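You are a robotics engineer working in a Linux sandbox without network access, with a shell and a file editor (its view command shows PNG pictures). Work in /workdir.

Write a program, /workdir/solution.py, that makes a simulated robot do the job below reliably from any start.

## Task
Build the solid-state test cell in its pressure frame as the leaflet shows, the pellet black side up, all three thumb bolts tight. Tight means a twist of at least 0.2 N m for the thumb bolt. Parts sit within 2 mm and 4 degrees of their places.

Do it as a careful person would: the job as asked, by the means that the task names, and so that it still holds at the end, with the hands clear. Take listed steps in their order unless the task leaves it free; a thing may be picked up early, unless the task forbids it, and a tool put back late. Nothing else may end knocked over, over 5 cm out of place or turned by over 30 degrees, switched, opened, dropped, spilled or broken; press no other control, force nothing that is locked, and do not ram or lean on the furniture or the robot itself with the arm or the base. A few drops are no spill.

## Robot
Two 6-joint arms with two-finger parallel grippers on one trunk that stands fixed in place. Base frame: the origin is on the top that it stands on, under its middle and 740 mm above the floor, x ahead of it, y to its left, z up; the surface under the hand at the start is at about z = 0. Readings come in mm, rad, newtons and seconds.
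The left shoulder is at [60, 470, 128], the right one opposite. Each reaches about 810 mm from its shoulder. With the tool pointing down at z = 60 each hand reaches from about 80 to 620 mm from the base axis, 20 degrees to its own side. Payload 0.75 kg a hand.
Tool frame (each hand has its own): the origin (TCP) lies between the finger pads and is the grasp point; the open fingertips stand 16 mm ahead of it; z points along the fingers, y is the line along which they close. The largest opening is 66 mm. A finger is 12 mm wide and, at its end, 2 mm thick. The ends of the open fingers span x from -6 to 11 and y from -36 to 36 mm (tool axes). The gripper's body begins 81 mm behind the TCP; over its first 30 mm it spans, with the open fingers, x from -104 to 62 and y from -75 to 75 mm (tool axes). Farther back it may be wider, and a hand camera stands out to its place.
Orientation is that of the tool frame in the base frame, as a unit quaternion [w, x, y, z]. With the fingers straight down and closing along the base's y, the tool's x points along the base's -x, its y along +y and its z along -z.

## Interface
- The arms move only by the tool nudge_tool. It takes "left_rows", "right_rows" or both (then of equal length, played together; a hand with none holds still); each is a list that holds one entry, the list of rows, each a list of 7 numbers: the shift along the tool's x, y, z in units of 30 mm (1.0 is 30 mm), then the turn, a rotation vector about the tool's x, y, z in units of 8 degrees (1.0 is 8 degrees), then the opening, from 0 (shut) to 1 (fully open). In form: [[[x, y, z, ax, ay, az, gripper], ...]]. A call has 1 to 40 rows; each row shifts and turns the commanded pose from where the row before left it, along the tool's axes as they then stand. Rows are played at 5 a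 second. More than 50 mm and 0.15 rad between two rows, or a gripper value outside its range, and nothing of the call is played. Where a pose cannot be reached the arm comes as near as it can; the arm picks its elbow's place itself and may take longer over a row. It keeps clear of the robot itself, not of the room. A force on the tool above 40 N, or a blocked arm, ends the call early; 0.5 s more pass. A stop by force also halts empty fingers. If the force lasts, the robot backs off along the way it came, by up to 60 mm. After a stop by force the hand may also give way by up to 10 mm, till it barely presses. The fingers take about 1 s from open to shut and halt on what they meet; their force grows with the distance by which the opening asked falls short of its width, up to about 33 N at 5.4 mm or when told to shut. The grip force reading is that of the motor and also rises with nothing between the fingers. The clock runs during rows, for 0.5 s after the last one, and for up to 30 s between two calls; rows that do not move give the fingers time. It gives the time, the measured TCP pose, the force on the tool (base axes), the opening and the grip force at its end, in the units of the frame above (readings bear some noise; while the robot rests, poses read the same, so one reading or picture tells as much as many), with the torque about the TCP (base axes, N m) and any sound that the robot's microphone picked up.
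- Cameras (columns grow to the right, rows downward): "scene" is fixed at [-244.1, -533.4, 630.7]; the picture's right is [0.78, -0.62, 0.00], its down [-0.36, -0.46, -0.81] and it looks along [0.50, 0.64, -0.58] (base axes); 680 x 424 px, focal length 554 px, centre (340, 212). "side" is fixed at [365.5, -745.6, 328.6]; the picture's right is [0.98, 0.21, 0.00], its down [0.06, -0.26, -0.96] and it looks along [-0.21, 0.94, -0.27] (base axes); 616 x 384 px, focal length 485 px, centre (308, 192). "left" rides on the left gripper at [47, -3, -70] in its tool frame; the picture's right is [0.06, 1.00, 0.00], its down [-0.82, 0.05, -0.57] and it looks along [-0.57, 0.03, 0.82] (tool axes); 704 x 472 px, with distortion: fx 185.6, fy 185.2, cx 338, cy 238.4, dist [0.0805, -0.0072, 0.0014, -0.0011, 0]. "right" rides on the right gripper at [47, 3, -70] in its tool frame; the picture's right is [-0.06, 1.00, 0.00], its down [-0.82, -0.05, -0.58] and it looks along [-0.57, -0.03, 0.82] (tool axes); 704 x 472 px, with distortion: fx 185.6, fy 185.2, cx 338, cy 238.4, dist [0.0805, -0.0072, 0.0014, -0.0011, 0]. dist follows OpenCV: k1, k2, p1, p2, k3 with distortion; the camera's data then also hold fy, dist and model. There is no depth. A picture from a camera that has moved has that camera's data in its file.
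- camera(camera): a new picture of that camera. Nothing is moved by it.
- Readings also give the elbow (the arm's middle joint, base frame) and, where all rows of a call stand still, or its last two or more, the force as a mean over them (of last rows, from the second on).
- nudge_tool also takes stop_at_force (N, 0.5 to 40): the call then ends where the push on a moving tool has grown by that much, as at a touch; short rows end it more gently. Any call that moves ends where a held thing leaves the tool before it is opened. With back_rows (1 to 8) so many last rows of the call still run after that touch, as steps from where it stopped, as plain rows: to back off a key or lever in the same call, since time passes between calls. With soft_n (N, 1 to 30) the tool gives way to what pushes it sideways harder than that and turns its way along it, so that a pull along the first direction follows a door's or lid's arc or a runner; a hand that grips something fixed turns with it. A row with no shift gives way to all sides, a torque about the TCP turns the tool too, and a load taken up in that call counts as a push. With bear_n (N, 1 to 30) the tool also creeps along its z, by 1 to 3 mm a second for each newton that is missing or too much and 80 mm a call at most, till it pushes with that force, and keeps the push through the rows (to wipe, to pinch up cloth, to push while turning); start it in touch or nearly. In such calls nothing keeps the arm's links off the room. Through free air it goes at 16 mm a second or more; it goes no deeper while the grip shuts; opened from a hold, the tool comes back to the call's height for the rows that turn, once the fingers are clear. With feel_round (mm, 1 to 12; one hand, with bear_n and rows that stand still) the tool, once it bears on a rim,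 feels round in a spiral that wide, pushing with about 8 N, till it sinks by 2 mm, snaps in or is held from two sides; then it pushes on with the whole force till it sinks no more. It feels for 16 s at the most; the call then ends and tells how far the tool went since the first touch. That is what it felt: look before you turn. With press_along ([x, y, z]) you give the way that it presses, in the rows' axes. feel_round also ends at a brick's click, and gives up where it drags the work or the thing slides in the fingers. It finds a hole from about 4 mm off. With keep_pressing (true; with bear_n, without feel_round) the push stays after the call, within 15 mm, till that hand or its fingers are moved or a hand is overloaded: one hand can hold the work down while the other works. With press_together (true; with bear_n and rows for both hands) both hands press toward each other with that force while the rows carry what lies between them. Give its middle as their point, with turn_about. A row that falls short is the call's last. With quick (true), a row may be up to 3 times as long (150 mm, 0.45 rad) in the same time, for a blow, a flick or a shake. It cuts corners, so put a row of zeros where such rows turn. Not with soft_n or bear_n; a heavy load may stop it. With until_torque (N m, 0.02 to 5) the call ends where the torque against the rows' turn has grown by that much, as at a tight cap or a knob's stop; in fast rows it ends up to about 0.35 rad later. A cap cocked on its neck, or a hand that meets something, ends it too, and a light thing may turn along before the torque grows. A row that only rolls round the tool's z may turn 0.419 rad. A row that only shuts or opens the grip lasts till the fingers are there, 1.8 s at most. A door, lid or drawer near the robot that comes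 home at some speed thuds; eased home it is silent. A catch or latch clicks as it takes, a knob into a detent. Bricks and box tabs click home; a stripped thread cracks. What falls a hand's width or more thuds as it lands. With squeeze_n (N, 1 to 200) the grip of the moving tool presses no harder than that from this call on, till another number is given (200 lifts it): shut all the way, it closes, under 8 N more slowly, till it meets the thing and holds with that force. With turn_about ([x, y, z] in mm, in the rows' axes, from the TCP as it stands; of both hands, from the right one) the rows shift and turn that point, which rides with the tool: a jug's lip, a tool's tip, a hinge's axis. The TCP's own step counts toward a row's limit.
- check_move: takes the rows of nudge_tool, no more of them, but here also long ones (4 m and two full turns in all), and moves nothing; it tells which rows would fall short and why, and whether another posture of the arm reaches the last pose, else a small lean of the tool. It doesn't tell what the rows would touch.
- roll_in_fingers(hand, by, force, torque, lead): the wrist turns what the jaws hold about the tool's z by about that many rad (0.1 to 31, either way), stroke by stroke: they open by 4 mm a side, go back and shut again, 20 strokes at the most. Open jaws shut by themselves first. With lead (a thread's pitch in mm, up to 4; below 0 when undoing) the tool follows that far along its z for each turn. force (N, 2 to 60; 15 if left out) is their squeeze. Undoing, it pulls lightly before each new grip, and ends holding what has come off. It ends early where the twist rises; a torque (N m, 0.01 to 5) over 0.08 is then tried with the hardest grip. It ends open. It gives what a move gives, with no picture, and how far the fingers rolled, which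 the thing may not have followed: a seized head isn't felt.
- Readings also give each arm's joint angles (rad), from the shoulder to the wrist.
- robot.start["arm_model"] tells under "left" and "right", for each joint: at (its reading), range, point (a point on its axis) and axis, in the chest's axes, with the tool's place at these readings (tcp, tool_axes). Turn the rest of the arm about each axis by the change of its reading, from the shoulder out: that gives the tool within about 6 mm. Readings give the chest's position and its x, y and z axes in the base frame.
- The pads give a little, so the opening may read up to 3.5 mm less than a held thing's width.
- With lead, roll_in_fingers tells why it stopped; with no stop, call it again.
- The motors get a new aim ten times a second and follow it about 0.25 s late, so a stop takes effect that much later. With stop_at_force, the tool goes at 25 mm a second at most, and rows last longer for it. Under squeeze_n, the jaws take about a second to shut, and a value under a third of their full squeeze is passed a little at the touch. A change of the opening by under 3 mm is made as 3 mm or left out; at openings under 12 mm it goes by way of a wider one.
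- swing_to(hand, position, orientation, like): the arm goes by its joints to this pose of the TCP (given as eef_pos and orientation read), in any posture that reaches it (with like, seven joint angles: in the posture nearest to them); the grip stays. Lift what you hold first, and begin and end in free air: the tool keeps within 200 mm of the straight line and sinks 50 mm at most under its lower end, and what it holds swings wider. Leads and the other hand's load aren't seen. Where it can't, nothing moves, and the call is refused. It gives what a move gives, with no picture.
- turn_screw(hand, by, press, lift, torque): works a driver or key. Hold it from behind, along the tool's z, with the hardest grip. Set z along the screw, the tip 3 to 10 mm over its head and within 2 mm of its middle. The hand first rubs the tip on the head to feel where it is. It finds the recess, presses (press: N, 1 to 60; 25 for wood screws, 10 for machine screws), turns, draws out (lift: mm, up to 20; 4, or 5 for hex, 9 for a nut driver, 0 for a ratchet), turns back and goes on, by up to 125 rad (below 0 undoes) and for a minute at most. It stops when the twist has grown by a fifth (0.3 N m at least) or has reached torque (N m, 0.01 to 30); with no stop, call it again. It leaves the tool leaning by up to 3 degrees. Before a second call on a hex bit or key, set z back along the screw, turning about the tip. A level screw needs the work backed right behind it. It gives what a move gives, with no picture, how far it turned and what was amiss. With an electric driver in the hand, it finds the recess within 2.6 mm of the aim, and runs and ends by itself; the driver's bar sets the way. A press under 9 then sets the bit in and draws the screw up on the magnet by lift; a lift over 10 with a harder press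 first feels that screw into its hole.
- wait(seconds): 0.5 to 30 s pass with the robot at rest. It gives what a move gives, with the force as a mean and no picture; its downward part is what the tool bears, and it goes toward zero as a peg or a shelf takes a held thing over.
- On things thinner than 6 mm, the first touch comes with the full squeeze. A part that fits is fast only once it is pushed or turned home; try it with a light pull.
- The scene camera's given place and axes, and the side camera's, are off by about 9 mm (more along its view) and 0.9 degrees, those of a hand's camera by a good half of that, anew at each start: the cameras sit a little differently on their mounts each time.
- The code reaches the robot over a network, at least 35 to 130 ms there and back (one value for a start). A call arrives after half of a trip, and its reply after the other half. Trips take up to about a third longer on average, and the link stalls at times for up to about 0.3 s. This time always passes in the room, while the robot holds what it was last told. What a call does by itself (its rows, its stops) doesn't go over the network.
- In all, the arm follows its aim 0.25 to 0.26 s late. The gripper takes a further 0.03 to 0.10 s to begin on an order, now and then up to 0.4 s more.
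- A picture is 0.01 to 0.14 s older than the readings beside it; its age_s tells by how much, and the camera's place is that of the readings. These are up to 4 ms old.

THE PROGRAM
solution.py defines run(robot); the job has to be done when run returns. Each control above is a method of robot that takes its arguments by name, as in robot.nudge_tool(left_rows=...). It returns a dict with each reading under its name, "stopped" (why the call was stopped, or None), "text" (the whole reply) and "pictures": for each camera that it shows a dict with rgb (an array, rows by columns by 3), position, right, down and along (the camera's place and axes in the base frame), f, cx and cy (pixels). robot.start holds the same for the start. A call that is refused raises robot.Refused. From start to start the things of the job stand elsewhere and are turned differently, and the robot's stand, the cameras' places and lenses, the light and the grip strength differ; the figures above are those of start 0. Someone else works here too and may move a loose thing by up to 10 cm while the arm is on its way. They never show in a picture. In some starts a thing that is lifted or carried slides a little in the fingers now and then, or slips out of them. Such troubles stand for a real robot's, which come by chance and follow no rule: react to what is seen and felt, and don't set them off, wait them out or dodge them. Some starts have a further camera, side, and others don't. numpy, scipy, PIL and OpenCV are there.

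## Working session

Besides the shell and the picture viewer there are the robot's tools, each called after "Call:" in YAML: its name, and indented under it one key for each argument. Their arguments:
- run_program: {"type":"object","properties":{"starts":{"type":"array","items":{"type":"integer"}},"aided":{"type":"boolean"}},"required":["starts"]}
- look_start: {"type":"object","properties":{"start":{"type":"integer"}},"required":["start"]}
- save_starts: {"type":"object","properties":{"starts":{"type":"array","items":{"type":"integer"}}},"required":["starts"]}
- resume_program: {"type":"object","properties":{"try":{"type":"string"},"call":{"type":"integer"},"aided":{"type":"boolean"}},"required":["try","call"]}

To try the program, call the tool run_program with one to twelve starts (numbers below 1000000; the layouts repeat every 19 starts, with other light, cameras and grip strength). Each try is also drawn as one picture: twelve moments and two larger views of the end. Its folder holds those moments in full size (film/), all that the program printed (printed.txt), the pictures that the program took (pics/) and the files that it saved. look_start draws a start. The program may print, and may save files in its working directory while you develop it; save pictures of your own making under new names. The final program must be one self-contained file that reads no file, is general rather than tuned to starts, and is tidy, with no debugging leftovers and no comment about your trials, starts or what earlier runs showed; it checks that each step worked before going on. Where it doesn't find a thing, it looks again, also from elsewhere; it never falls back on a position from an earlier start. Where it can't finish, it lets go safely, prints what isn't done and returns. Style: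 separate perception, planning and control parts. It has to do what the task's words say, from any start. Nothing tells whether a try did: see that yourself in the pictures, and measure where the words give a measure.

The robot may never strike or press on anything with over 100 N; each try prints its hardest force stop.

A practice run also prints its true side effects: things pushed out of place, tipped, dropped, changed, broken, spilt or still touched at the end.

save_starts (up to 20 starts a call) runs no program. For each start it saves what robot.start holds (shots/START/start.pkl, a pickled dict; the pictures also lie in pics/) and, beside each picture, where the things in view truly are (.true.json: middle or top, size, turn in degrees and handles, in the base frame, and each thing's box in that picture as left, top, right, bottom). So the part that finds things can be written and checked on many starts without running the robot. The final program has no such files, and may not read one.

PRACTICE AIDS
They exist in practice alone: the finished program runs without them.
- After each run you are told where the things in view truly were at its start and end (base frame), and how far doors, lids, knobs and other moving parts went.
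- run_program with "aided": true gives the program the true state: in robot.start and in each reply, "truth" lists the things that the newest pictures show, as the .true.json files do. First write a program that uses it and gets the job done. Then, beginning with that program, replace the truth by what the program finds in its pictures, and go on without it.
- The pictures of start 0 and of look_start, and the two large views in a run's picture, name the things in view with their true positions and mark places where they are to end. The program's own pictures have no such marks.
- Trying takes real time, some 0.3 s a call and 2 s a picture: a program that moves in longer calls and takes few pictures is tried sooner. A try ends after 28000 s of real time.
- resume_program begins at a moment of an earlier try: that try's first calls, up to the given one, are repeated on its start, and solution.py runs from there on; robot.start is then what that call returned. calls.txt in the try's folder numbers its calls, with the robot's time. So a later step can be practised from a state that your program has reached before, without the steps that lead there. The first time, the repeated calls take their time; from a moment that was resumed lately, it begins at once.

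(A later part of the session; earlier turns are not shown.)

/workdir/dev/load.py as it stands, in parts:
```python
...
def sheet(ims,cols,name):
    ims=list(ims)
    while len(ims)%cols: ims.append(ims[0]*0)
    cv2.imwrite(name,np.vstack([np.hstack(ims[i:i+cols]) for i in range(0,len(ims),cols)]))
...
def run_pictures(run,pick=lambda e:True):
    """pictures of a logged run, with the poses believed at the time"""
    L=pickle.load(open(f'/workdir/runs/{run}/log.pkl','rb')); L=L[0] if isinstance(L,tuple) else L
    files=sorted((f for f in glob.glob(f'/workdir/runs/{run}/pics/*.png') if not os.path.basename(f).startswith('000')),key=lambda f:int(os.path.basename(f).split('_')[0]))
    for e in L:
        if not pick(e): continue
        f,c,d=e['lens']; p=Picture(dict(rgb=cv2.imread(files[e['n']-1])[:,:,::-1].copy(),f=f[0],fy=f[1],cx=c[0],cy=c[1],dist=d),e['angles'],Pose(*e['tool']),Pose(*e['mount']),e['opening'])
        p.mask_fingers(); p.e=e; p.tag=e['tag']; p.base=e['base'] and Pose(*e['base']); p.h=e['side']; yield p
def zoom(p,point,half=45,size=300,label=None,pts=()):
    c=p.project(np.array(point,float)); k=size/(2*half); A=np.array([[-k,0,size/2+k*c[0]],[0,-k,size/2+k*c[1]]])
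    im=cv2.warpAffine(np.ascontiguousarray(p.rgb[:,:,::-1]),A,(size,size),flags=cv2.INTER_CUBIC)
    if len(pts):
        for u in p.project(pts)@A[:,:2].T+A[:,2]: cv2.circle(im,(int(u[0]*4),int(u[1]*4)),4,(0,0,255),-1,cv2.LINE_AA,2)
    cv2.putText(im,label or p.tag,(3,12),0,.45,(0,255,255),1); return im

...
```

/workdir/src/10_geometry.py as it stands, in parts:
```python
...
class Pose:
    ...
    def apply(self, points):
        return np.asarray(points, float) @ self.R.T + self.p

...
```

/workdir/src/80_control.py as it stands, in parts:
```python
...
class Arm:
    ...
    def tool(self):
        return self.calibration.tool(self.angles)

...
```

```bash
cd /workdir; awk '/TIGHTEN/{f=1} f' runs/023_start50/notes.txt | cut -c1-260
```

```text
1131 TIGHTEN left 15.0 90.0
1145   base #144 [-0.52, -0.05, 0.13, 0.13]
1145   bolt #144 13.59
1149   base #145 [0.13, 0.05, 0.14, -0.06]
1149   bolt #145 14.04
1157   turn False 1 [-0.01, 0.02, 0.09] [0.66, 0.96, -0.48] 25.1
1169   turn False 1 [-0.07, 0.04, 0.07] [-0.12, 1.44, 0.46] 25.1
1181   turn False 1 [-0.1, 0.07, 0.06] [0.56, 1.04, -0.73] 25.1
1194   turn False 1 [-0.07, 0.02, 0.05] [0.12, 1.46, -0.07] 25.1
1199   base #146 [-0.01, 0.1, 0.08, 0.12]
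1199   bolt #146 12.93
1206   turn False 0 [-0.04, 0.06, 0.08] [-0.21, 1.26, 0.45] 25.3
1218   turn False 0 [-0.06, 0.05, 0.1] [-0.06, 0.94, -0.44] 25.1
1230   turn False 0 [-0.06, 0.02, 0.08] [-0.55, 1.3, -0.5] 25.3
1242   turn False 0 [-0.09, 0.04, 0.06] [0.1, 0.67, 0.16] 25.3
1247   base #147 [0.21, -0.0, -0.02, -0.08]
1247   bolt #147 12.12
1254   turn False 1 [-0.04, 0.03, 0.06] [0.17, 0.56, -0.27] 25.3
1267   turn False 0 [0.08, -0.02, 0.06] [-0.07, 0.96, -0.58] 25.1
1280   turn False 1 [0.08, -0.06, 0.1] [0.44, 0.28, -1.04] 25.1
1292   turn False 1 [0.08, -0.01, 0.08] [-0.57, 0.95, -0.2] 25.1
1298   base #148 [-0.18, -0.36, 0.24, -0.04]
1298   bolt #148 11.19
1305   turn False 1 [-0.08, 0.04, 0.08] [0.29, 0.94, -0.73] 25.1
1319   turn False 1 [-0.08, 0.02, 0.07] [-0.79, 1.15, -0.03] 25.1
1330   turn False 0 [-0.07, 0.05, 0.03] [-0.45, 1.36, -0.29] 25.1
1343   turn False 1 [-0.06, 0.07, 0.06] [-0.34, 1.33, -0.24] 25.1
1349   base #149 [-0.06, 0.39, 0.09, 0.12]
1349   bolt #149 10.28
1355   turn False 1 [-0.1, 0.01, 0.05] [0.16, 0.64, -0.54] 25.1
1368   turn False 1 [-0.01, 0.03, 0.03] [-0.04, 0.9, -0.02] 25.1
1383   turn False 1 [-0.06, -0.04, 0.13] [0.64, 0.0, -1.22] 25.3
1395 STOP stopped in row 10 (left hand): the torque grew by the amount asked; the commanded pose is now the measured one
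1395   turn True 30 [0.03, 0.03, -0.08] [1.15, 0.32, -0.87] 25.3
1400   base #150 [0.0, -0.42, 0.0, -0.07]
1400   bolt #150 9.64
1439   torque False 0.3:0.03 -1.5:0.17 -2.7:0.20 -4.2:0.20 -5.2:0.11 -7.4:0.14 -10.0:0.20 -10.7:0.19 -12.0:0.18 -13.3:0.21 -14.5:0.14 -16.1:0.19 -17.5:0.24 -18.5:0.25 -19.6:0.24 -20.6:0.20 -21.8:0.24 -23.2:0.33 -24.3:0.28 -25.4:0.27 -26.8:0.28 -27.7:0.25 -28.7
1439   base #151 [0.02, 0.34, -0.01, -0.04]
1439   bolt #151 9.51
1444 STOP stopped in row 3 (left hand): the torque grew by the amount asked; the commanded pose is now the measured one
1444   turn True 84 [0.11, 0.05, -0.1] [-0.12, -0.09, -0.01] 25.3
1448   base #152 [-0.09, -0.37, 0.17, 0.11]
1448   bolt #152 9.47
1490   torque False 0.2:-0.05 0.2:0.02 0.2:-0.04 -1.5:0.23 -2.6:0.22 -3.6:0.20 -4.8:0.24 -5.8:0.25 -7.4:0.22 -8.6:0.22 -9.5:0.25 -10.8:0.22 -11.7:0.25 -12.9:0.22 -14.0:0.18 -15.2:0.19 -16.5:0.17 -17.5:0.15 -19.6:0.15 -22.2:0.18 -23.6:0.22 -24.6:0.24 -25.6:0.21
1496 STOP stopped in row 7 (left hand): the torque grew by the amount asked; the commanded pose is now the measured one
1496   turn True 56 [0.09, 0.04, -0.14] [-0.95, 0.5, -1.49] 25.3
1500   base #153 [-0.11, 0.25, 0.23, -0.12]
1500   bolt #153 9.56
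1542   torque False 0.1:0.02 0.0:0.03 -1.6:0.14 -4.0:0.19 -4.6:0.22 -5.7:0.23 -7.3:0.25 -8.4:0.25 -9.2:0.29 -10.5:0.31 -11.5:0.29 -12.9:0.25 -14.1:0.25 -15.3:0.20 -16.3:0.27 -17.5:0.26 -18.5:0.26 -19.8:0.22 -21.0:0.25 -21.8:0.21 -23.2:0.20 -24.7:0.15 -26.4:0.2
1548 STOP stopped in row 8 (left hand): the torque grew by the amount asked; the commanded pose is now the measured one
1548   turn True 53 [0.05, 0.0, -0.14] [-0.26, 0.39, -0.81] 25.3
1552   base #154 [0.19, 0.05, -0.1, -0.09]
1552   bolt #154 9.62
1593   torque False 0.1:0.03 -0.1:0.03 -1.6:0.20 -2.9:0.21 -4.1:0.14 -6.6:0.14 -8.4:0.18 -9.5:0.25 -10.8:0.24 -12.2:0.27 -12.9:0.28 -14.1:0.28 -15.0:0.31 -16.7:0.24 -17.9:0.29 -18.7:0.27 -19.9:0.24 -21.0:0.27 -22.3:0.27 -22.8:0.21 -24.1:0.19 -25.8:0.18 -26.8:0
1600 STOP stopped in row 4 (left hand): the torque grew by the amount asked; the commanded pose is now the measured one
1600   turn True 72 [0.05, 0.0, -0.16] [-1.14, -0.41, -0.84] 25.1
1603   base #155 [0.09, 0.04, 0.08, 0.02]
1603   bolt #155 9.51
1634   torque True -1.5:0.17 -2.2:0.19 -3.8:0.16 -5.2:0.17 -6.1:0.17 -7.6:0.15 -9.5:0.14 -12.0:0.18 -12.7:0.23 -13.9:0.23 -15.2:0.25 -15.9:0.28 -17.4:0.32 -18.6:0.30 -19.5:0.29 -20.7:0.27 -22.3:0.30 -23.0:0.28 -24.4:0.23 -25.2:0.27 -26.8:0.24 -28.0:0.13 -30.2:
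1639   base #156 [-0.09, -0.19, 0.12, 0.03]
1639   bolt #156 8.45
1639 TIGHTEN left 30.0 90.0
1643   base #157 None
1643   bolt #157 14.03
1647   base #158 None
1647   bolt #158 15.09
1653   turn False 1 [-0.07, 0.03, 0.07] [0.21, 0.46, 1.12] 25.1
1666   turn False 1 [-0.08, 0.02, 0.06] [0.9, 0.32, 0.13] 25.1
1679   turn False 1 [0.01, -0.02, 0.07] [0.45, 0.25, 0.34] 25.1
1693   turn False 1 [-0.06, 0.04, 0.06] [0.27, 0.22, 0.61] 25.1
1698   base #159 None
1698   bolt #159 14.18
1704   turn False 0 [-0.08, 0.06, 0.08] [0.25, 0.2, 0.27] 25.1
1717   turn False 1 [-0.04, -0.03, 0.05] [0.4, 0.17, 0.19] 25.1
1728   turn False 1 [-0.06, 0.06, 0.04] [-0.03, 0.64, 0.68] 25.1
1741   turn False 1 [-0.05, 0.06, 0.07] [0.21, 0.39, 0.59] 25.1
1746   base #160 None
1746   bolt #160 12.95
1753   turn False 0 [-0.1, 0.01, 0.08] [0.36, 0.42, 0.77] 25.3
1766   turn False 1 [-0.06, 0.05, 0.06] [-0.0, 0.21, 0.41] 25.1
1777   turn False 1 [-0.09, 0.03, 0.05] [0.01, 0.45, 0.06] 25.1
1789   turn False 1 [-0.08, 0.05, 0.07] [0.1, 0.14, 0.85] 25.3
1794   base #161 None
1794   bolt #161 12.05
1801   turn False 1 [-0.05, 0.02, 0.04] [-0.15, 0.45, 0.69] 25.3
1817   turn False 1 [0.07, -0.03, 0.07] [0.16, 0.32, 0.32] 25.3
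1829   turn False 0 [-0.02, -0.02, 0.04] [0.06, 0.42, 0.26] 25.1
1841   turn False 0 [-0.06, -0.03, 0.05] [0.27, 0.22, -0.45] 25.3
1846   base #162 None
1846   bolt #162 10.87
1855   turn False 0 [0.05, -0.04, 0.07] [-0.47, 0.46, 0.59] 25.1
1869   turn False 1 [-0.08, -0.02, 0.08] [0.05, 0.68, 0.24] 25.1
1881   turn False 1 [-0.03, -0.04, 0.11] [0.54, 0.11, 0.12] 25.3
1893 STOP stopped in row 10 (left hand): the torque grew by the amount asked; the commanded pose is now the measured one
1893   turn True 31 [0.07, -0.01, -0.09] [2.8, 0.31, -0.51] 25.1
1898   base #163 None
1898   bolt #163 10.21
1940   torque False 0.3:0.01 0.1:0.03 -1.6:0.16 -2.9:0.13 -5.1:0.18 -6.4:0.17 -7.4:0.18 -8.4:0.27 -9.5:0.23 -10.7:0.21 -11.5:0.20 -12.9:0.25 -13.9:0.22 -15.1:0.26 -16.3:0.21 -17.3:0.28 -18.7:0.28 -19.8:0.22 -20.9:0.29 -22.1:0.29 -23.3:0.25 -24.2:0.27 -25.5:0.2
1940   base #164 None
1940   bolt #164 9.99
1948   turn False 1 [-0.07, 0.02, 0.15] [1.36, -0.33, 0.48] 25.1
1961 STOP stopped in row 12 (left hand): the torque grew by the amount asked; the commanded pose is now the measured one
1961   turn True 17 [0.08, 0.0, -0.13] [1.7, 0.06, -0.35] 25.1
1965   base #165 None
1965   bolt #165 10.19
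2006   torque False -0.1:-0.01 -0.3:0.01 -1.4:0.28 -2.6:0.28 -3.6:0.21 -4.7:0.28 -6.3:0.27 -7.2:0.27 -8.4:0.29 -9.3:0.21 -10.7:0.25 -11.7:0.24 -12.6:0.25 -14.3:0.22 -15.4:0.21 -16.7:0.16 -17.8:0.12 -19.7:0.21 -21.1:0.13 -23.6:0.20 -24.3:0.23 -25.6:0.27 -26.8:0
2013 STOP stopped in row 6 (left hand): the torque grew by the amount asked; the commanded pose is now the measured one
2013   turn True 56 [0.08, 0.01, -0.11] [-0.84, 0.27, -0.17] 25.1
2017   base #166 None
2017   bolt #166 10.31
2028   torque True -0.0:0.02 -0.1:-0.01 -1.5:0.15 -3.5:0.15 -6.0:0.22 -7.0:0.21 -8.1:0.30 -9.5:0.35 -10.4:0.29 -11.4:0.36 -11.5:0.06
2033   base #167 None
2033   bolt #167 9.28
2033 TIGHTEN left 0.0 180.0
2041   base #168 [0.09, 0.35, -0.08, -0.27]
2041   bolt #168 14.19
2045   base #169 [-0.26, 0.11, -0.1, 0.07]
2045   bolt #169 13.74
2058   turn False 0 [-0.01, 0.02, 0.06] [-0.87, -0.13, -1.64] 25.1
2071   turn False 0 [-0.05, 0.02, 0.06] [-1.7, -0.51, -0.77] 25.3
2087   turn False 0 [0.03, 0.06, 0.04] [-1.87, -0.62, -0.7] 25.3
2101   turn False 0 [0.01, 0.04, 0.03] [-0.72, -0.2, -0.73] 25.3
2105   base #170 [0.14, 0.14, 0.05, -0.06]
2105   bolt #170 12.06
2114   turn False 1 [0.07, 0.11, 0.09] [-1.0, -0.36, -0.77] 25.3
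2131   turn False 1 [-0.04, 0.03, 0.06] [-1.3, -0.17, -1.0] 25.1
2144   turn False 1 [0.04, 0.05, 0.04] [-1.11, -0.41, -0.36] 25.1
2159   turn False 1 [0.1, 0.04, 0.05] [-0.82, -0.09, -0.77] 25.1
2163   base #171 [-0.11, -0.1, -0.03, 0.04]
2163   bolt #171 9.93
2173   turn False 1 [0.04, 0.08, 0.05] [-0.71, -0.34, -0.3] 25.1
2185 STOP stopped in row 15 (left hand): the torque grew by the amount asked; the commanded pose is now the measured one
2185   turn True 92 [0.06, 0.04, -0.13] [-0.65, -0.95, 0.0] 25.3
2188   base #172 [-0.04, -0.27, -0.0, -0.09]
2188   bolt #172 8.96
2227   torque False -1.6:0.21 -2.7:0.24 -3.9:0.24 -5.2:0.27 -6.1:0.21 -7.6:0.22 -8.5:0.24 -9.8:0.23 -10.7:0.19 -12.0:0.20 -13.1:0.16 -14.5:0.19 -15.4:0.17 -16.6:0.16 -17.8:0.16 -18.8:0.19 -20.0:0.18 -21.2:0.21 -22.2:0.20 -23.4:0.25 -24.4:0.26 -25.7:0.28 -26.7:
2231 STOP stopped in row 3 (left hand): the torque grew by the amount asked; the commanded pose is now the measured one
2231   turn True 170 [0.05, 0.04, -0.11] [0.64, -0.15, 1.37] 25.1
2233   base #173 [0.2, 0.1, 0.07, -0.03]
2233   bolt #173 9.46
2270   torque False -1.5:0.16 -2.4:0.15 -4.6:0.26 -5.8:0.25 -7.0:0.26 -8.1:0.26 -9.3:0.28 -10.5:0.32 -11.6:0.30 -12.8:0.27 -14.0:0.32 -15.2:0.25 -16.3:0.22 -17.6:0.23 -18.7:0.21 -19.5:0.22 -20.7:0.19 -22.1:0.22 -23.3:0.16 -24.2:0.20 -25.7:0.15 -27.9:0.13 -30.2
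2274 STOP stopped in row 3 (left hand): the torque grew by the amount asked; the commanded pose is now the measured one
2274   turn True 165 [0.07, 0.02, -0.07] [0.33, -0.02, 0.73] 25.1
2276   base #174 [-0.3, 0.12, -0.11, 0.08]
2276   bolt #174 9.06
2316   torque False 0.1:-0.03 0.1:0.02 -1.8:0.23 -2.7:0.24 -3.9:0.19 -5.1:0.18 -6.2:0.10 -8.4:0.18 -9.8:0.18 -10.7:0.22 -11.7:0.24 -13.0:0.27 -14.0:0.29 -15.4:0.30 -16.1:0.32 -17.6:0.32 -18.8:0.28 -19.6:0.24 -20.9:0.27 -22.3:0.21 -23.3:0.25 -24.4:0.25 -25.5:0.
2316   base #175 [0.13, 0.6, 0.01, -0.19]
2316   bolt #175 9.13
2321 STOP stopped in row 4 (left hand): the torque grew by the amount asked; the commanded pose is now the measured one
2321   turn True 161 [0.04, 0.04, -0.02] [1.12, -0.64, 0.99] 25.1
2323   base #176 [0.61, -0.36, 0.25, 0.05]
2323   bolt #176 8.68
2363   torque False -1.5:0.24 -2.8:0.25 -3.9:0.26 -5.3:0.24 -6.2:0.20 -7.6:0.19 -8.6:0.18 -9.7:0.17 -10.9:0.14 -13.1:0.21 -14.3:0.23 -15.2:0.21 -16.6:0.27 -17.6:0.26 -18.9:0.28 -19.6:0.29 -20.9:0.32 -22.2:0.28 -23.5:0.28 -24.5:0.26 -25.5:0.23 -26.9:0.21 -28.0:
2376   turn False 1 [0.06, 0.02, 0.18] [-1.5, -0.27, 0.93] 25.1
2385 STOP stopped in row 5 (left hand): the torque grew by the amount asked; the commanded pose is now the measured one
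2385   turn True 159 [0.13, 0.02, -0.06] [1.53, -0.75, -0.33] 25.3
2387   base #177 [-0.51, -0.26, -0.17, 0.02]
2387   bolt #177 9.57
2426   torque False 0.1:-0.01 -1.0:0.27 -2.6:0.27 -3.7:0.25 -4.9:0.25 -6.2:0.27 -6.9:0.24 -8.3:0.21 -9.5:0.22 -10.8:0.19 -11.6:0.20 -13.0:0.19 -14.0:0.16 -15.5:0.17 -16.4:0.22 -17.5:0.24 -18.7:0.22 -19.7:0.23 -20.7:0.28 -21.9:0.29 -23.1:0.31 -24.4:0.30 -25.3:0
2430 STOP stopped in row 3 (left hand): the torque grew by the amount asked; the commanded pose is now the measured one
2430   turn True 175 [0.06, 0.05, -0.13] [0.72, 0.13, 0.47] 25.3
2432   base #178 [0.11, -0.0, 0.05, -0.13]
2432   bolt #178 9.31
2472   torque False -0.0:-0.03 -0.0:-0.01 0.0:-0.03 -0.0:-0.01 -1.3:0.31 -2.6:0.29 -3.5:0.26 -4.8:0.30 -6.0:0.29 -7.0:0.20 -8.4:0.25 -9.5:0.26 -10.6:0.18 -11.7:0.22 -12.9:0.18 -14.5:0.19 -15.4:0.20 -16.3:0.13 -18.9:0.20 -19.6:0.18 -21.1:0.22 -21.9:0.27 -23.1:0
2472   base #179 [-0.32, 0.3, -0.12, 0.01]
2472   bolt #179 9.3
2477 STOP stopped in row 6 (left hand): the torque grew by the amount asked; the commanded pose is now the measured one
2477   turn True 153 [0.08, -0.01, -0.1] [0.94, -0.59, 0.59] 25.3
2479   base #180 [-2.76, 6.48, -1.07, -0.02]
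2479   bolt #180 9.3
2516   torque False 0.2:0.04 -0.1:0.02 0.0:0.07 -0.1:0.03 -1.3:0.31 -2.5:0.33 -3.5:0.26 -4.5:0.28 -6.0:0.27 -7.2:0.23 -8.0:0.23 -9.2:0.19 -10.4:0.19 -11.7:0.14 -14.3:0.06 -16.3:0.14 -18.7:0.17 -19.7:0.19 -20.8:0.20 -22.1:0.22 -23.1:0.21 -24.4:0.20 -25.8:0.21 -
2528 STOP stopped in row 13 (left hand): the held thing left the tool; the commanded pose is now the measured one
2528 RECOVER the left arm was stopped: stopped in row 13 (left hand): the held thing left the tool; the commanded pose is now the measured one
2533 TIGHTEN left 0.0 180.0
2539   base #181 [0.78, -2.69, 0.14, -0.66]
2539   bolt #181 9.3
2543   base #182 [1.29, -1.41, 0.55, -0.04]
2543   bolt #182 9.3
2549 STOP stopped in row 7 (left hand): the torque grew by the amount asked; the commanded pose is now the measured one
2549   turn True 141 [0.1, 0.0, -0.07] [-6.31, 3.74, -0.36] 15.4
2552   base #183 [1.98, -2.39, 0.92, 0.27]
2552   bolt #183 9.3
2581 STOP stopped (left hand): the held thing left the tool; the commanded pose is now the measured one
2581 RECOVER the left arm was stopped: stopped (left hand): the held thing left the tool; the commanded pose is now the measured one
2587 TIGHTEN left 0.0 180.0
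2592   base #184 [5.32, 0.95, 0.27, -0.89]
2592   bolt #184 9.3
2596   base #185 [-0.0, -0.03, -0.01, -0.1]
2596   bolt #185 9.17
2603 STOP stopped in row 3 (left hand): the torque grew by the amount asked; the commanded pose is now the measured one
2603   turn True 174 [0.09, 0.01, -0.1] [0.86, 0.13, -0.12] 25.3
2605   base #186 [-0.24, 0.07, -0.09, -0.07]
2605   bolt #186 9.23
2614   torque True -0.0:0.03 -0.0:0.03 -1.3:0.23 -2.5:0.27 -3.7:0.29 -4.6:0.29 -5.7:0.33 -7.1:0.36 -7.2:0.02
2619   base #187 [0.35, -0.03, -0.45, -0.03]
2619   bolt #187 9.23
2625 END
```

```bash
cd /workdir; awk '/TAKE upper seal/{f=1} f' runs/023_start46/notes.txt | cut -c1-220 | head -120
```

```text
 521 TAKE upper seal ring left -4 [310.43, 250.23, 22.0] to [150.14, 83.44, 78.2]
 525   loose #77 [0.76, -1.9, -0.35] 0.99 65 [-0.33, 0.83, 0.48]
 531   loose #78 [-0.14, 0.18, -0.15] 0.98 65 
 534   loose #79 [-0.57, -0.7, 0.16] 0.83 53 
 535 STOP stopped in row 4 (left hand): the held thing left the tool; the commanded pose is now the measured one
 535 RECOVER the left arm was stopped: stopped in row 4 (left hand): the held thing left the tool; the commanded pose is now the measured one
 555   search 98 12.0 0.97 [315.4, 270.8, 0.0]
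 555 found upper seal ring [310.89, 248.4, 21.66] from [311.74, 246.88, 21.66]
 555 TAKE upper seal ring left -4 [310.89, 248.4, 21.66] to [150.14, 83.44, 78.2]
 561   loose #83 [-0.63, -0.49, -0.47] 0.94 65 [-0.33, 0.85, 0.48]
 566   loose #84 [0.36, 0.04, -0.06] 0.9 65 
 575   loose #85 [-0.18, 0.03, 0.25] 0.92 53 
 577 STOP stopped in row 3 (left hand): the held thing left the tool; the commanded pose is now the measured one
 577 RECOVER the left arm was stopped: stopped in row 3 (left hand): the held thing left the tool; the commanded pose is now the measured one
 597   search 98 12.0 0.98 [315.14, 270.75, 0.0]
 597 found upper seal ring [310.77, 248.41, 21.38] from [310.37, 248.1, 21.38]
 597 TAKE upper seal ring left -4 [310.77, 248.41, 21.38] to [150.14, 83.44, 78.2]
 602   loose #89 [-0.05, -0.68, -0.2] 0.98 65 [-0.33, 0.85, 0.48]
 607   loose #90 [-0.13, 0.08, -0.0] 0.96 65 
 611   loose #91 [-0.21, 0.23, 0.23] 0.91 53 
 613 STOP stopped in row 4 (left hand): the held thing left the tool; the commanded pose is now the measured one
 613 RECOVER the left arm was stopped: stopped in row 4 (left hand): the held thing left the tool; the commanded pose is now the measured one
 633   search 98 12.0 0.97 [314.82, 270.84, 0.0]
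 633 found upper seal ring [310.57, 249.14, 21.41] from [311.22, 247.33, 21.41]
 633 TAKE upper seal ring left -4 [310.57, 249.14, 21.41] to [150.14, 83.44, 78.2]
 638   loose #95 [-0.05, -0.46, -0.16] 0.98 65 [-0.33, 0.85, 0.48]
 644   loose #96 [-0.37, -0.18, -0.18] 0.98 65 
 647   loose #97 [0.2, 0.16, 0.36] 0.93 52 
 650   hold [1.63, -0.06, 17.73] 21.4 4.6
 655 STOP stopped in row 18 (left hand): the held thing left the tool; the commanded pose is now the measured one
 655 RECOVER the left arm was stopped: stopped in row 18 (left hand): the held thing left the tool; the commanded pose is now the measured one
 682   search 98 12.0 0.03 [163.2, -4.92, 0.0]
 682   search 11 4 0.0 None
 682   search 11 4 0.0 None
 682   search 11 4 0.0 None
 682   search 11 4 0.0 None
 682   search 11 4 0.0 None
 682   search 11 4 0.04 [299.85, 199.39, 12.0]
 682   search 11 4 0.0 None
 682   search 11 4 0.97 [156.47, 87.39, 81.0]
 682   search 11 4 0.12 [193.95, 96.75, 21.0]
 682   search 11 4 0.0 None
 682   search 11 4 0.0 None
 682 found upper seal ring [156.47, 87.39, 81.0] from [150.34, 83.31, 21.44]
 682 TAKE upper seal ring left -4 [156.47, 87.39, 81.0] to [150.14, 83.44, 78.2]
 686   loose #101 [-0.21, -0.3, -0.02] 0.98 65 [-0.36, 0.9, 0.54]
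 692   loose #102 [-0.02, 0.11, 0.42] 0.9 65 
 702   loose #103 [-0.69, 1.36, -0.08] 0.99 13 
 702 RECOVER the upper seal ring is not where it was
 730 found upper seal ring [156.15, 88.72, 81.32] from [155.55, 88.55, 81.32]
 730 TAKE upper seal ring left -4 [156.15, 88.72, 81.32] to [150.14, 83.44, 78.2]
 734   loose #107 [-0.07, -0.54, -0.22] 0.98 65 [-0.45, 0.86, 0.52]
 740   loose #108 [0.0, 0.18, 0.09] 0.92 65 
 745   loose #109 [-0.26, -0.33, -0.09] 0.51 48 
 745 RECOVER the upper seal ring is not where it was
 767 found upper seal ring [156.33, 88.84, 81.1] from [155.82, 88.02, 81.1]
 767 TAKE upper seal ring left -4 [156.33, 88.84, 81.1] to [150.14, 83.44, 78.2]
 771   loose #113 [-0.06, -0.07, -0.15] 0.98 65 [-0.47, 0.86, 0.51]
 776   loose #114 [-0.13, -0.03, 0.27] 0.89 65 
 780   loose #115 [-0.68, 0.94, -0.08] 0.4 48 
 780 GIVE UP the upper seal ring is not where it was
 791 END
```

```bash
cd /workdir; cat src/40_shapes.py; cat dev/z.py dev/zb.py dev/load.py
```

```text
# =====================================================================
# Perception: shapes of the parts (mm; each stands on its origin)
# =====================================================================

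def circle(radius, z, centre=(0.0, 0.0), spacing=2.0):
    count = max(16, int(2 * np.pi * radius / spacing))
    angles = np.arange(count) * 2 * np.pi / count
    out = np.c_[np.cos(angles), np.sin(angles), np.zeros(count)]
    return at_height(centre, z) + radius * out, np.cross(UP, out)


def segment(a, b, spacing=2.0):
    a, b = np.array(a, float), np.array(b, float)
    count = max(1, int(np.linalg.norm(b - a) / spacing))
    return a + (b - a) * ((np.arange(count) + 0.5) / count)[:, None], np.tile(unit(b - a), (count, 1))


def joined(curves):
    return np.vstack([c[0] for c in curves]), np.vstack([c[1] for c in curves])


def sight_lines(points, eye, low, high):
    """Ends of the stretch of each line of sight that runs between two heights, and whether there is one."""
    rise = eye[2] - points[:, 2]
    rise = np.where(np.abs(rise) < 1e-6, 1e-6, rise)
    shares = np.sort(np.clip((np.array([[low], [high]]) - points[:, 2]) / rise, 0, 1), axis=0)
    first, last = (points[:, :2] + (eye - points)[:, :2] * share[:, None] for share in shares)
    return first, last, shares[1] > shares[0] + 1e-9


class Turned:
    """A round part made of tubes (inner radius, outer radius, bottom, top), with rims (radius, z) that show."""

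    def __init__(self, tubes, rims, flanks=()):
        self.tubes, self.flanks = tubes, flanks
        self.radius = max(tube[1] for tube in tubes)
        self.height = max(tube[3] for tube in tubes)
        self.edges = joined([circle(radius, z, spacing=min(2.0, radius / 5)) for radius, z in rims])

    def outline(self, eye):
        curves = [self.edges]
        for radius, low, high in self.flanks:
            if np.hypot(eye[0], eye[1]) > radius + 3:
                half = np.arccos(radius / np.hypot(eye[0], eye[1]))
                for side in (half, -half):
                    foot = radius * heading(np.arctan2(eye[1], eye[0]) + side)
                    curves.append(segment(at_height(foot, low), at_height(foot, high), 2.5))
        points, tangents = joined(curves)
        seen = ~self.hides(points, eye, 0.7)
        return points[seen], tangents[seen]

    def distance(self, flat):
        return np.linalg.norm(flat, axis=1) - self.radius

    def hides(self, points, eye, slack):
        hidden = np.zeros(len(points), bool)
        for inner, outer, low, high in self.tubes:
            first, last, passes = sight_lines(points, eye, low + 0.1 * slack, high - 0.1 * slack)
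            way = last - first
            share = np.clip(-(first * way).sum(axis=1) / ((way * way).sum(axis=1) + 1e-9), 0, 1)
            nearest = np.linalg.norm(first + way * share[:, None], axis=1)
            farthest = np.maximum(np.linalg.norm(first, axis=1), np.linalg.norm(last, axis=1))
            hidden |= passes & (nearest < outer - slack) & ((farthest > inner + slack) | (inner == 0))
        return hidden

    @cached_property
    def surface(self):
        return np.vstack([circle(outer, z, spacing=5.0)[0] for _, outer, low, high in self.tubes
                          for z in np.linspace(low, high, int((high - low) / 8) + 2)])


class Slab:
    """A convex plate with rounded corners, known by the outline of its top and by marks on it."""

    def __init__(self, corners, rounding, height, marks=(), knob=None):
        self.corners, self.rounding, self.height, self.knob = np.array(corners, float), rounding, height, knob
        self.radius = np.linalg.norm(self.corners, axis=1).max() + rounding
        ways = unit(np.roll(self.corners, -1, axis=0) - self.corners)
        self.outward = ways[:, ::-1] * [1, -1]
        curves = list(marks)
        for i, corner in enumerate(self.corners):
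            out, before = self.outward[i], self.outward[i - 1]
            following = self.corners[(i + 1) % len(ways)]
            curves.append(segment(at_height(corner + rounding * out, height),
                                  at_height(following + rounding * out, height), 3.0))
            points, tangents = circle(rounding, height, corner, 3.0)
            arc = unit(points[:, :2] - corner) @ unit(out + before) > out @ unit(out + before)
            curves.append((points[arc], tangents[arc]))
        self.edges = joined(curves)

    def outline(self, eye):
        if self.knob is None:
            return self.edges
        points, tangents = joined([self.edges, self.knob.outline(eye)])
        seen = ~self.knob.hides(points, eye, 0.7)
        return points[seen], tangents[seen]

    def distance(self, flat):
        """Plan-view distance of points from the plate's edge; negative inside."""
        from_corners = flat[:, None] - self.corners
        inside = (from_corners * self.outward).sum(axis=2).max(axis=1)
        ways = np.roll(self.corners, -1, axis=0) - self.corners
        share = np.clip((from_corners * ways).sum(axis=2) / (ways * ways).sum(axis=1), 0, 1)
        outside = np.linalg.norm(from_corners - share[:, :, None] * ways, axis=2).min(axis=1)
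        return np.where(inside < 0, inside, outside) - self.rounding

    def hides(self, points, eye, slack):
        first, last, passes = sight_lines(points, eye, 0.0, self.height)
        hidden = passes & (np.minimum(self.distance(first), self.distance(last)) < -slack)
        return hidden if self.knob is None else hidden | self.knob.hides(points, eye, slack)

    @cached_property
    def surface(self):
        steps = np.arange(-self.radius, self.radius, 9.0)
        grid = np.stack(np.meshgrid(steps, steps, [self.height]), axis=-1).reshape(-1, 3)
        parts = [self.edges[0][::2], self.edges[0][::2] * [1, 1, 0], grid[self.distance(grid[:, :2]) < 0]]
        return np.vstack(parts + ([] if self.knob is None else [self.knob.surface]))


class Easel:
    """A panel that leans back, toward +x, from a foot that runs along y, with a prop behind it."""

    def __init__(self, width, length, lean):
        self.half, self.foot = np.array([0.0, width / 2, 0.0]), np.array([0.0, 0.0, 4.0])
        self.slope, self.radius = length * np.array([np.sin(lean), 0.0, np.cos(lean)]), np.hypot(width / 2, length / 2)
        self.height = self.slope[2]
        corners = self.foot + np.array([-self.half, self.half, self.slope + self.half, self.slope - self.half])
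        self.edges = joined([segment(a, b, 5.0) for a, b in zip(corners, np.roll(corners, -1, axis=0))])

    def outline(self, eye):
        return self.edges

    def distance(self, flat):
        return np.max([-flat[:, 0], flat[:, 0] - self.slope[0], np.abs(flat[:, 1]) - self.half[1]], axis=0)

    def hides(self, points, eye, slack):
        normal = np.cross(self.half, self.slope)
        share = ((self.foot - points) @ normal) / ((eye - points) @ normal + 1e-9)
        crossing = points + (eye - points) * share[:, None]
        return (share > 0.02) & (share < 1) & (self.distance(crossing) < 0)

    @cached_property
    def surface(self):
        ups = [self.foot + share * self.slope for share in np.linspace(0, 1, 24)]
        rows = [segment(up - 1.04 * self.half, up + 1.04 * self.half, 12.0)[0] for up in ups]
        props = [segment(up + side * self.half, at_height(up + side * self.half, 0.0), 15.0)[0]
                 for up in ups[1::2] for side in (0.9, -0.9)]
        return np.vstack(rows + props)


def rectangle(length, width, rounding):
    x, y = length / 2 - rounding, width / 2 - rounding
    return [(x, -y), (x, y), (-x, y), (-x, -y)]


BOLT_PLACES = [45.0 * heading(angle * DEG) for angle in (90, 210, 330)]
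BASE_TOP = 21.0
PLATE_TOP = 13.6

BASE = Slab(rectangle(124.0, 124.0, 8.0), 8.0, BASE_TOP)
RECESS = Turned([(0, 20.6, 0, BASE_TOP)], [(20.6, BASE_TOP)])
SOCKET = Turned([(0, 7.8, 0, BASE_TOP)], [(7.8, BASE_TOP)])
RACK = Slab(rectangle(152.0, 80.0, 3.0), 3.0, 27.0)
TRAY = Slab(rectangle(190.0, 50.0, 3.0), 3.0, 12.0)
LEAFLET = Easel(420.0, 300.0, 30.0 * DEG)
ARM_FOOT = Turned([(0, 105, 0, 12), (0, 70, 12, 120)], [(105, 12)])
MAST_FOOT = Turned([(0, 46, 0, 45)], [(46, 30)])
PLATE = Slab([place[:2] for place in BOLT_PLACES], 14.0, PLATE_TOP, [circle(5.2, PLATE_TOP, place) for place in BOLT_PLACES],
             Turned([(0, 9, PLATE_TOP, 28)], [(9, 28)], [(9, PLATE_TOP, 28)]))
CUP = Turned([(0, 20, 0, 10), (16.5, 20, 10, 14)], [(20, 14), (16.5, 13.4), (20, 1)], [(20, 1, 14)])
STEEL_PISTON = Turned([(0, 16, 0, 12), (0, 6.45, 12, 38)], [(15.9, 12), (6.45, 38), (15.9, 0.7)], [(6.45, 14, 38)])
RING = Turned([(6.8, 11, 0, 4)], [(11.1, 3.2), (6.76, 3.3)])
BODY = Turned([(6.7, 20, 0, 6), (6.7, 15, 6, 35.5), (11.76, 15, 35.5, 38)],
              [(15.05, 37.8), (11.76, 37.9), (6.64, 35.5), (20.15, 5.7), (20.1, 0.7)], [(15, 6, 38)])
JACKET = Turned([(15.5, 20, 0, 24)], [(19.9, 23.8), (16, 24), (19.9, 0.5)], [(20, 0, 24)])
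PELLET = Turned([(0, 6.5, 0, 6)], [(6.53, 6.2), (6.58, 2.3)])
BRASS_PISTON = Turned([(0, 6.5, 0, 12), (0, 16, 12, 24)], [(16.15, 23.3), (16.1, 12.1)], [(16.1, 12, 23)])
CAP = Turned([(0, 20, 0, 14)], [(20.1, 13.7), (20, 0.7)], [(20, 1, 14)])
SLEEVE = Turned([(3.3, 7, 0, 91)], [(7, 91), (3.3, 91), (7, 0.5)], [(7, 1, 91)])
BOLT = Turned([(0, 3, 0, 109), (0, 13, 109, 119)], [(13, 119), (13, 109)], [(2.9, 8, 100)])


class Fingertips:
    """The edges of both fingertips that the hand's own camera sees, in tool axes."""

    radius = 60.0
    EDGES = np.array([[[15.5, 18.16, -22.0], [7.97, 1.32, 16.05]],
                      [[7.22, 0.19, 15.76], [-1.81, 0.07, 15.57]],
                      [[-1.74, 0.02, 15.98], [-15.53, 3.83, -22.0]]])

    def __init__(self, opening):
        self.opening = opening

    def outline(self, eye):
        curves = [segment(*((edge + [0, self.opening / 2, 0]) * [1, side, 1]), 1.0)
                  for edge in self.EDGES for side in (1, -1)]
        return joined([(points[1:-1], tangents[1:-1]) for points, tangents in curves])
exec(open('/workdir/dev/load.py').read())
# usage: z.py run half height n1 n2 ...  (zoom on the base's middle at that height)
run,half,h=sys.argv[1],float(sys.argv[2]),float(sys.argv[3]); ns=[int(a) for a in sys.argv[4:]]
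P=list(run_pictures(run,lambda e:e['n'] in ns))
sheet([zoom(p,at_height(p.base.p,h),half,400,'#%d %s'%(p.e['n'],p.tag)) for p in P],min(4,len(P)),'/workdir/tmp/z.png')
exec(open('/workdir/dev/load.py').read())
# usage: zb.py run half n1 n2 ... (zoom on the held part's origin, with believed outlines)
run,half=sys.argv[1],float(sys.argv[2]); ns=[int(a) for a in sys.argv[3:]]
K={k.name:k for k in vars(Kinds).values() if isinstance(k,Kind)}
ims=[]
for p in run_pictures(run,lambda e:e['n'] in ns):
    h=p.e['hold']; pose=p.tool@Pose(h[1],h[2]); pts=[visible_outline(p,K[h[0]].shape,pose)[0]]
    for n,a,R,f in p.e['things']:
        if f and K[n].shape is K[h[0]].mate: pts.append(visible_outline(p,K[n].shape,Pose(a,R))[0])
    ims+=[zoom(p,pose.p,half,400,'#%d'%p.e['n']),zoom(p,pose.p,half,400,'#%d'%p.e['n'],np.vstack(pts))]
sheet(ims,4,'/workdir/tmp/z.png')
import glob,pickle,sys
for f in sorted(glob.glob('/workdir/src/*.py')): exec(compile(open(f).read(),f,'exec'))
np.set_printoptions(linewidth=220,suppress=True,precision=2)
def old_pictures(run):
    """pictures of the early data runs with nominal poses"""
    L=pickle.load(open(f'/workdir/runs/{run}/log.pkl','rb')); st=L[0]['r']; last=st; out=[]
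    K={h:Kinematics(st['arm_model'][h],np.array([0,0,128.])) for h in('left','right')}
    rd=lambda r,h:np.array(r[h+'_joint angles'])[JOINTS]*K[h].signs
    M={h:Pose(st[h+'_eef_pos'],Rotation.from_quat(np.roll(st[h+'_orientation'],-1)).as_matrix()).inverse()@camera_pose(st['pictures'][h]) for h in K}
    for e in L:
        if 'left_eef_pos' in e['r']: last=e['r']
        if e['call']=='camera' and e['kw']['camera'] in K:
            h=e['kw']['camera']; a=rd(last,h)
            p=Picture(e['r']['pictures'][h],a,K[h].forward(a),M[h],last[h+'_opening']); p.h=h; p.tag=e['tag']; p.truth=e['r'].get('truth'); out.append(p)
    return out,K,M,st
def sheet(ims,cols,name):
    ims=list(ims)
    while len(ims)%cols: ims.append(ims[0]*0)
    cv2.imwrite(name,np.vstack([np.hstack(ims[i:i+cols]) for i in range(0,len(ims),cols)]))
def crop(pic,pts,size=300,half=None,extra=(),centre=None):
    uv=pic.project(pts); c=(uv.min(0)+uv.max(0))/2 if centre is None else centre; half=half or np.ptp(uv,axis=0).max()/2+8; k=size/(2*half)
    A=np.array([[k,0,size/2-k*c[0]],[0,k,size/2-k*c[1]]]); im=cv2.warpAffine(np.ascontiguousarray(pic.rgb[:,:,::-1]),A,(size,size),flags=cv2.INTER_CUBIC)
    for col,P in[((0,0,255),pts)]+list(extra):
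        if len(P):
            for u in pic.project(P)@A[:,:2].T+A[:,2]: cv2.circle(im,(int(u[0]*4),int(u[1]*4)),4,col,-1,cv2.LINE_AA,2)
    return im

def old_calibrated(st_,fingers=True):
    P,K,M,st=old_pictures(f'011_start{st_}'); C={h:Calibration(K[h],M[h]) for h in K}
    t=[t for t in st['truth'] if t['name']=='pressure frame base'][0]; base=Pose(at_height(t['centre'],0),rot_z(t['yaw']*DEG))
    def update():
        for p in P: p.tool=C[p.h].tool(p.angles); p.mount=C[p.h].mount; p.mask_fingers()
    if fingers:
        for h in K:
            for p in [p for p in P if p.h==h and p.tag=='survey'][:2]:
                f=find_fingertips(p)
                if f.support>.6: C[h].note_fingers(p,f)
        base=calibrate(list(C.values()),base)
    update()
    for search,doubt in((35,[15]*3+[.05]*3),(4,[3]*3+[.02]*3)):
        for h in K: C[h].base_sightings=[]
        for p in P:
            f=fit_pose(p,BASE,base,doubt,search); p.basefit=f
            if f.support*f.points>(100 if search>10 else 70) and f.support>.75: C[p.h].note_base(p,f)
        base=calibrate(list(C.values()),base); update()
    return P,C,base,st
def calibrated_pictures():
    D=pickle.load(open('/workdir/tmp/cal.pkl','rb'))
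    for s,(P,base,truth) in D.items():
        for p in P: p.start=s; p.base=base; yield p
def revive(p):
    q=Picture(dict(rgb=p.rgb,f=p.focal[0],fy=p.focal[1],cx=p.centre[0],cy=p.centre[1],dist=p.distortion),p.angles,p.tool,p.mount,p.opening); q.mask_fingers()
    for k in('tag','truth','h','start','base'): setattr(q,k,getattr(p,k,None))
    return q

import os
def run_pictures(run,pick=lambda e:True):
    """pictures of a logged run, with the poses believed at the time"""
    L=pickle.load(open(f'/workdir/runs/{run}/log.pkl','rb')); L=L[0] if isinstance(L,tuple) else L
    files=sorted((f for f in glob.glob(f'/workdir/runs/{run}/pics/*.png') if not os.path.basename(f).startswith('000')),key=lambda f:int(os.path.basename(f).split('_')[0]))
    for e in L:
        if not pick(e): continue
        f,c,d=e['lens']; p=Picture(dict(rgb=cv2.imread(files[e['n']-1])[:,:,::-1].copy(),f=f[0],fy=f[1],cx=c[0],cy=c[1],dist=d),e['angles'],Pose(*e['tool']),Pose(*e['mount']),e['opening'])
        p.mask_fingers(); p.e=e; p.tag=e['tag']; p.base=e['base'] and Pose(*e['base']); p.h=e['side']; yield p
def zoom(p,point,half=45,size=300,label=None,pts=()):
    c=p.project(np.array(point,float)); k=size/(2*half); A=np.array([[-k,0,size/2+k*c[0]],[0,-k,size/2+k*c[1]]])
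    im=cv2.warpAffine(np.ascontiguousarray(p.rgb[:,:,::-1]),A,(size,size),flags=cv2.INTER_CUBIC)
    if len(pts):
        for u in p.project(pts)@A[:,:2].T+A[:,2]: cv2.circle(im,(int(u[0]*4),int(u[1]*4)),4,(0,0,255),-1,cv2.LINE_AA,2)
    cv2.putText(im,label or p.tag,(3,12),0,.45,(0,255,255),1); return im

def survey_set(run,calibrated=True):
    """survey pictures with the run's final calibration recovered from its logged base pictures"""
    s=int(run.split('start')[1]); st=pickle.load(open(f'/workdir/shots/{s if s<38 else s%19}/start.pkl','rb'))
    class R: start=st
    W=World(); L=Link(R); A={h:Arm(L,h,W) for h in('left','right')}
    P=list(run_pictures(run,lambda e:e['tag'] in('survey','fingers','base')))
    for h in A: A[h].calibration.nominal_mount=[p for p in P if p.h==h][0].mount
    for p in P: p.arm=A[p.h]
    def update():
        for p in P: p.tool=p.arm.calibration.tool(p.angles); p.mount=p.arm.calibration.mount; p.mask_fingers()
    update()
    for p in P:
        if p.tag=='fingers':
            f=find_fingertips(p)
            if f.support>.6: p.arm.calibration.note_fingers(p,f)
    C=[a.calibration for a in A.values()]; base=calibrate(C,P[0].base); update()
    if calibrated:
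        for search,doubt in((35,[15]*3+[.05]*3),(4,[3]*3+[.02]*3)):
            for c in C: c.base_sightings=[]
            for p in P:
                if p.tag=='base' or calibrated=='all':
                    f=fit_pose(p,BASE,base,doubt,search)
                    if f.support*f.points>70 and f.support>.7: p.arm.calibration.note_base(p,f)
            base=calibrate(C,base); update()
    return P,A,base
```

```bash
cd /workdir; cat > dev/zt.py <<'E'
exec(open('/workdir/dev/load.py').read())
# usage: zt.py run half n1 n2 ... (zoom on the tool's pinch)
run,half=sys.argv[1],float(sys.argv[2]); ns=[int(a) for a in sys.argv[3:]]
P=list(run_pictures(run,lambda e:e['n'] in ns))
sheet([zoom(p,p.tool.apply(np.array([2.8,0,16.])),half,400,'#%d %s %.1f'%(p.e['n'],p.tag,p.e['opening'])) for p in P],min(4,len(P)),'/workdir/tmp/z.png')
E
python3 dev/zt.py 023_start46 45 78 79 84 85 90 91 96 97 102 103 108 109; for s in 39 40 41 46 49 50 53 54 55 38; do echo == $s; grep -A5 -E "TAKE (upper|lower|pellet)" runs/023_start$s/notes.txt | grep -E "TAKE|hold|STOP" | cut -c1-110; done
```

```text
== 39
 290 TAKE lower seal ring right 4 [280.56, 72.35, 22.0] to [186.52, -66.96, 39.0]
 318   hold [1.71, 0.05, 18.01] 21.4 2.8
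 411 TAKE lower seal ring right 0 [185.78, -68.11, 39.0] to [186.28, -66.64, 39.0]
 450 TAKE lower seal ring right 0 [186.18, -69.32, 65.0] to [186.28, -66.64, 39.0]
 471   hold [3.7, -0.19, 16.68] 21.4 2.4
 673 TAKE pellet left 8 [294.92, 161.94, 22.0] to [186.2, -66.64, 65.0]
 694   hold [3.98, 0.1, 19.98] 12.1 7.9
 728 TAKE pellet right 0 [209.89, -37.9, 21.0] to [186.2, -66.64, 65.0]
 762 TAKE pellet right 0 [210.14, -37.91, 20.89] to [186.2, -66.64, 65.0]
 792 TAKE pellet right 0 [210.02, -37.81, 20.74] to [186.2, -66.64, 65.0]
 822 TAKE pellet right 0 [210.43, -37.82, 20.73] to [186.2, -66.64, 65.0]
 852 TAKE pellet right 0 [210.15, -37.96, 20.66] to [186.2, -66.64, 65.0]
 883 TAKE pellet right 0 [210.19, -37.85, 20.55] to [186.2, -66.64, 65.0]
== 40
 256 TAKE lower seal ring left 0 [315.81, 173.95, 22.0] to [211.86, 23.95, 39.0]
 272   hold [3.1, 0.1, 16.13] 21.6 5.4
 446 TAKE pellet left 0 [286.29, 258.18, 22.0] to [212.21, 24.17, 65.0]
 464   hold [3.54, 0.05, 19.26] 12.2 4.1
== 41
 342 TAKE lower seal ring left 0 [357.86, 152.52, 22.0] to [227.65, 4.42, 39.0]
 358   hold [3.97, -0.04, 16.83] 21.4 3.3
 512 TAKE pellet left 0 [371.24, 240.86, 22.0] to [227.18, 4.52, 65.0]
 529   hold [3.85, 0.02, 19.73] 12.0 7.7
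 557 TAKE upper seal ring left 0 [364.8, 196.83, 22.0] to [227.22, 4.59, 78.2]
 571   hold [1.93, -0.08, 16.05] 21.4 3.3
 727 TAKE upper seal ring left 0 [365.43, 196.22, 23.96] to [227.69, 4.01, 78.2]
 740   hold [2.1, -0.02, 15.3] 21.6 2.9
 900 TAKE upper seal ring left 0 [364.37, 196.32, 23.98] to [227.65, 4.36, 78.2]
 917   hold [3.59, -0.07, 17.41] 21.6 3.2
== 46
 316 TAKE lower seal ring left -4 [303.2, 201.34, 22.0] to [150.27, 83.03, 39.0]
 333   hold [2.41, -0.11, 17.36] 21.4 4.4
 480 TAKE pellet left -4 [317.13, 293.54, 22.0] to [150.21, 83.33, 65.0]
 499   hold [1.29, -0.09, 18.76] 12.2 5.8
 521 TAKE upper seal ring left -4 [310.43, 250.23, 22.0] to [150.14, 83.44, 78.2]
 535 STOP stopped in row 4 (left hand): the held thing left the tool; the commanded pose is now the measured o
 555 TAKE upper seal ring left -4 [310.89, 248.4, 21.66] to [150.14, 83.44, 78.2]
 577 STOP stopped in row 3 (left hand): the held thing left the tool; the commanded pose is now the measured o
 597 TAKE upper seal ring left -4 [310.77, 248.41, 21.38] to [150.14, 83.44, 78.2]
 613 STOP stopped in row 4 (left hand): the held thing left the tool; the commanded pose is now the measured o
 633 TAKE upper seal ring left -4 [310.57, 249.14, 21.41] to [150.14, 83.44, 78.2]
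 650   hold [1.63, -0.06, 17.73] 21.4 4.6
 655 STOP stopped in row 18 (left hand): the held thing left the tool; the commanded pose is now the measured 
 682 TAKE upper seal ring left -4 [156.47, 87.39, 81.0] to [150.14, 83.44, 78.2]
 730 TAKE upper seal ring left -4 [156.15, 88.72, 81.32] to [150.14, 83.44, 78.2]
 767 TAKE upper seal ring left -4 [156.33, 88.84, 81.1] to [150.14, 83.44, 78.2]
== 49
 312 TAKE lower seal ring right 4 [202.84, 71.99, 22.0] to [179.92, -72.83, 39.0]
 346   hold [2.32, -0.01, 14.07] 21.5 4.0
== 50
 310 TAKE lower seal ring left -8 [272.32, 198.07, 22.0] to [140.49, 78.55, 39.0]
 334   hold [1.81, -0.02, 16.05] 21.8 3.9
 492 TAKE pellet left -8 [275.93, 288.95, 22.0] to [139.53, 78.35, 65.0]
 510   hold [0.94, 0.03, 18.13] 12.1 7.2
 535 TAKE upper seal ring left -8 [275.21, 244.83, 22.0] to [139.8, 78.52, 78.2]
 551   hold [1.57, -0.01, 18.24] 21.6 4.2
== 53
 309 TAKE lower seal ring left 0 [274.3, 174.54, 22.0] to [234.33, 58.02, 39.0]
 327   hold [2.85, 0.0, 16.07] 21.6 4.0
 475 TAKE pellet left 0 [288.23, 263.49, 22.0] to [234.27, 58.08, 65.0]
 492   hold [4.13, 0.01, 19.33] 12.3 6.7
 515 TAKE upper seal ring left 0 [281.64, 220.0, 22.0] to [234.42, 57.96, 78.2]
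 533   hold [2.67, -0.12, 17.79] 21.3 4.2
== 54
 286 TAKE lower seal ring left 0 [411.17, 186.02, 22.0] to [265.8, 107.04, 39.0]
 303   hold [2.04, -0.14, 16.72] 21.6 3.1
 446 TAKE pellet left 0 [406.98, 276.41, 22.0] to [265.54, 107.08, 65.0]
 464   hold [1.56, 0.01, 17.63] 12.2 4.8
 506 TAKE upper seal ring left 0 [409.51, 232.1, 22.0] to [265.79, 107.12, 78.2]
 522   hold [1.87, -0.06, 16.36] 21.6 2.7
 669 TAKE upper seal ring left 0 [409.44, 231.92, 22.2] to [265.77, 106.95, 78.2]
 685   hold [3.1, -0.04, 17.69] 21.6 3.2
== 55
 249 TAKE lower seal ring left 0 [267.42, 187.25, 22.0] to [230.0, 100.0, 0.0]
 273   hold [2.34, 0.1, 15.87] 21.7 3.6
 287 TAKE lower seal ring right 8 [230.32, 99.78, 0.0] to [156.11, -13.49, 39.0]
 338 TAKE lower seal ring right 8 [229.44, 101.18, -0.47] to [156.11, -13.49, 39.0]
 366 STOP stopped in row 6 (right hand): the held thing left the tool; the commanded pose is now the measured 
 393 TAKE lower seal ring right 8 [234.25, 101.51, -0.41] to [156.11, -13.49, 39.0]
 445 TAKE lower seal ring right 8 [234.03, 101.9, -0.19] to [156.11, -13.49, 39.0]
 497 TAKE lower seal ring right 8 [234.02, 102.33, -0.35] to [156.11, -13.49, 39.0]
 549 TAKE lower seal ring right 8 [234.04, 103.04, -0.38] to [156.11, -13.49, 39.0]
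== 38
 272 TAKE lower seal ring left 0 [325.0, 211.67, 22.0] to [245.04, 105.52, 39.0]
 289   hold [3.48, 0.07, 17.32] 21.6 3.6
```

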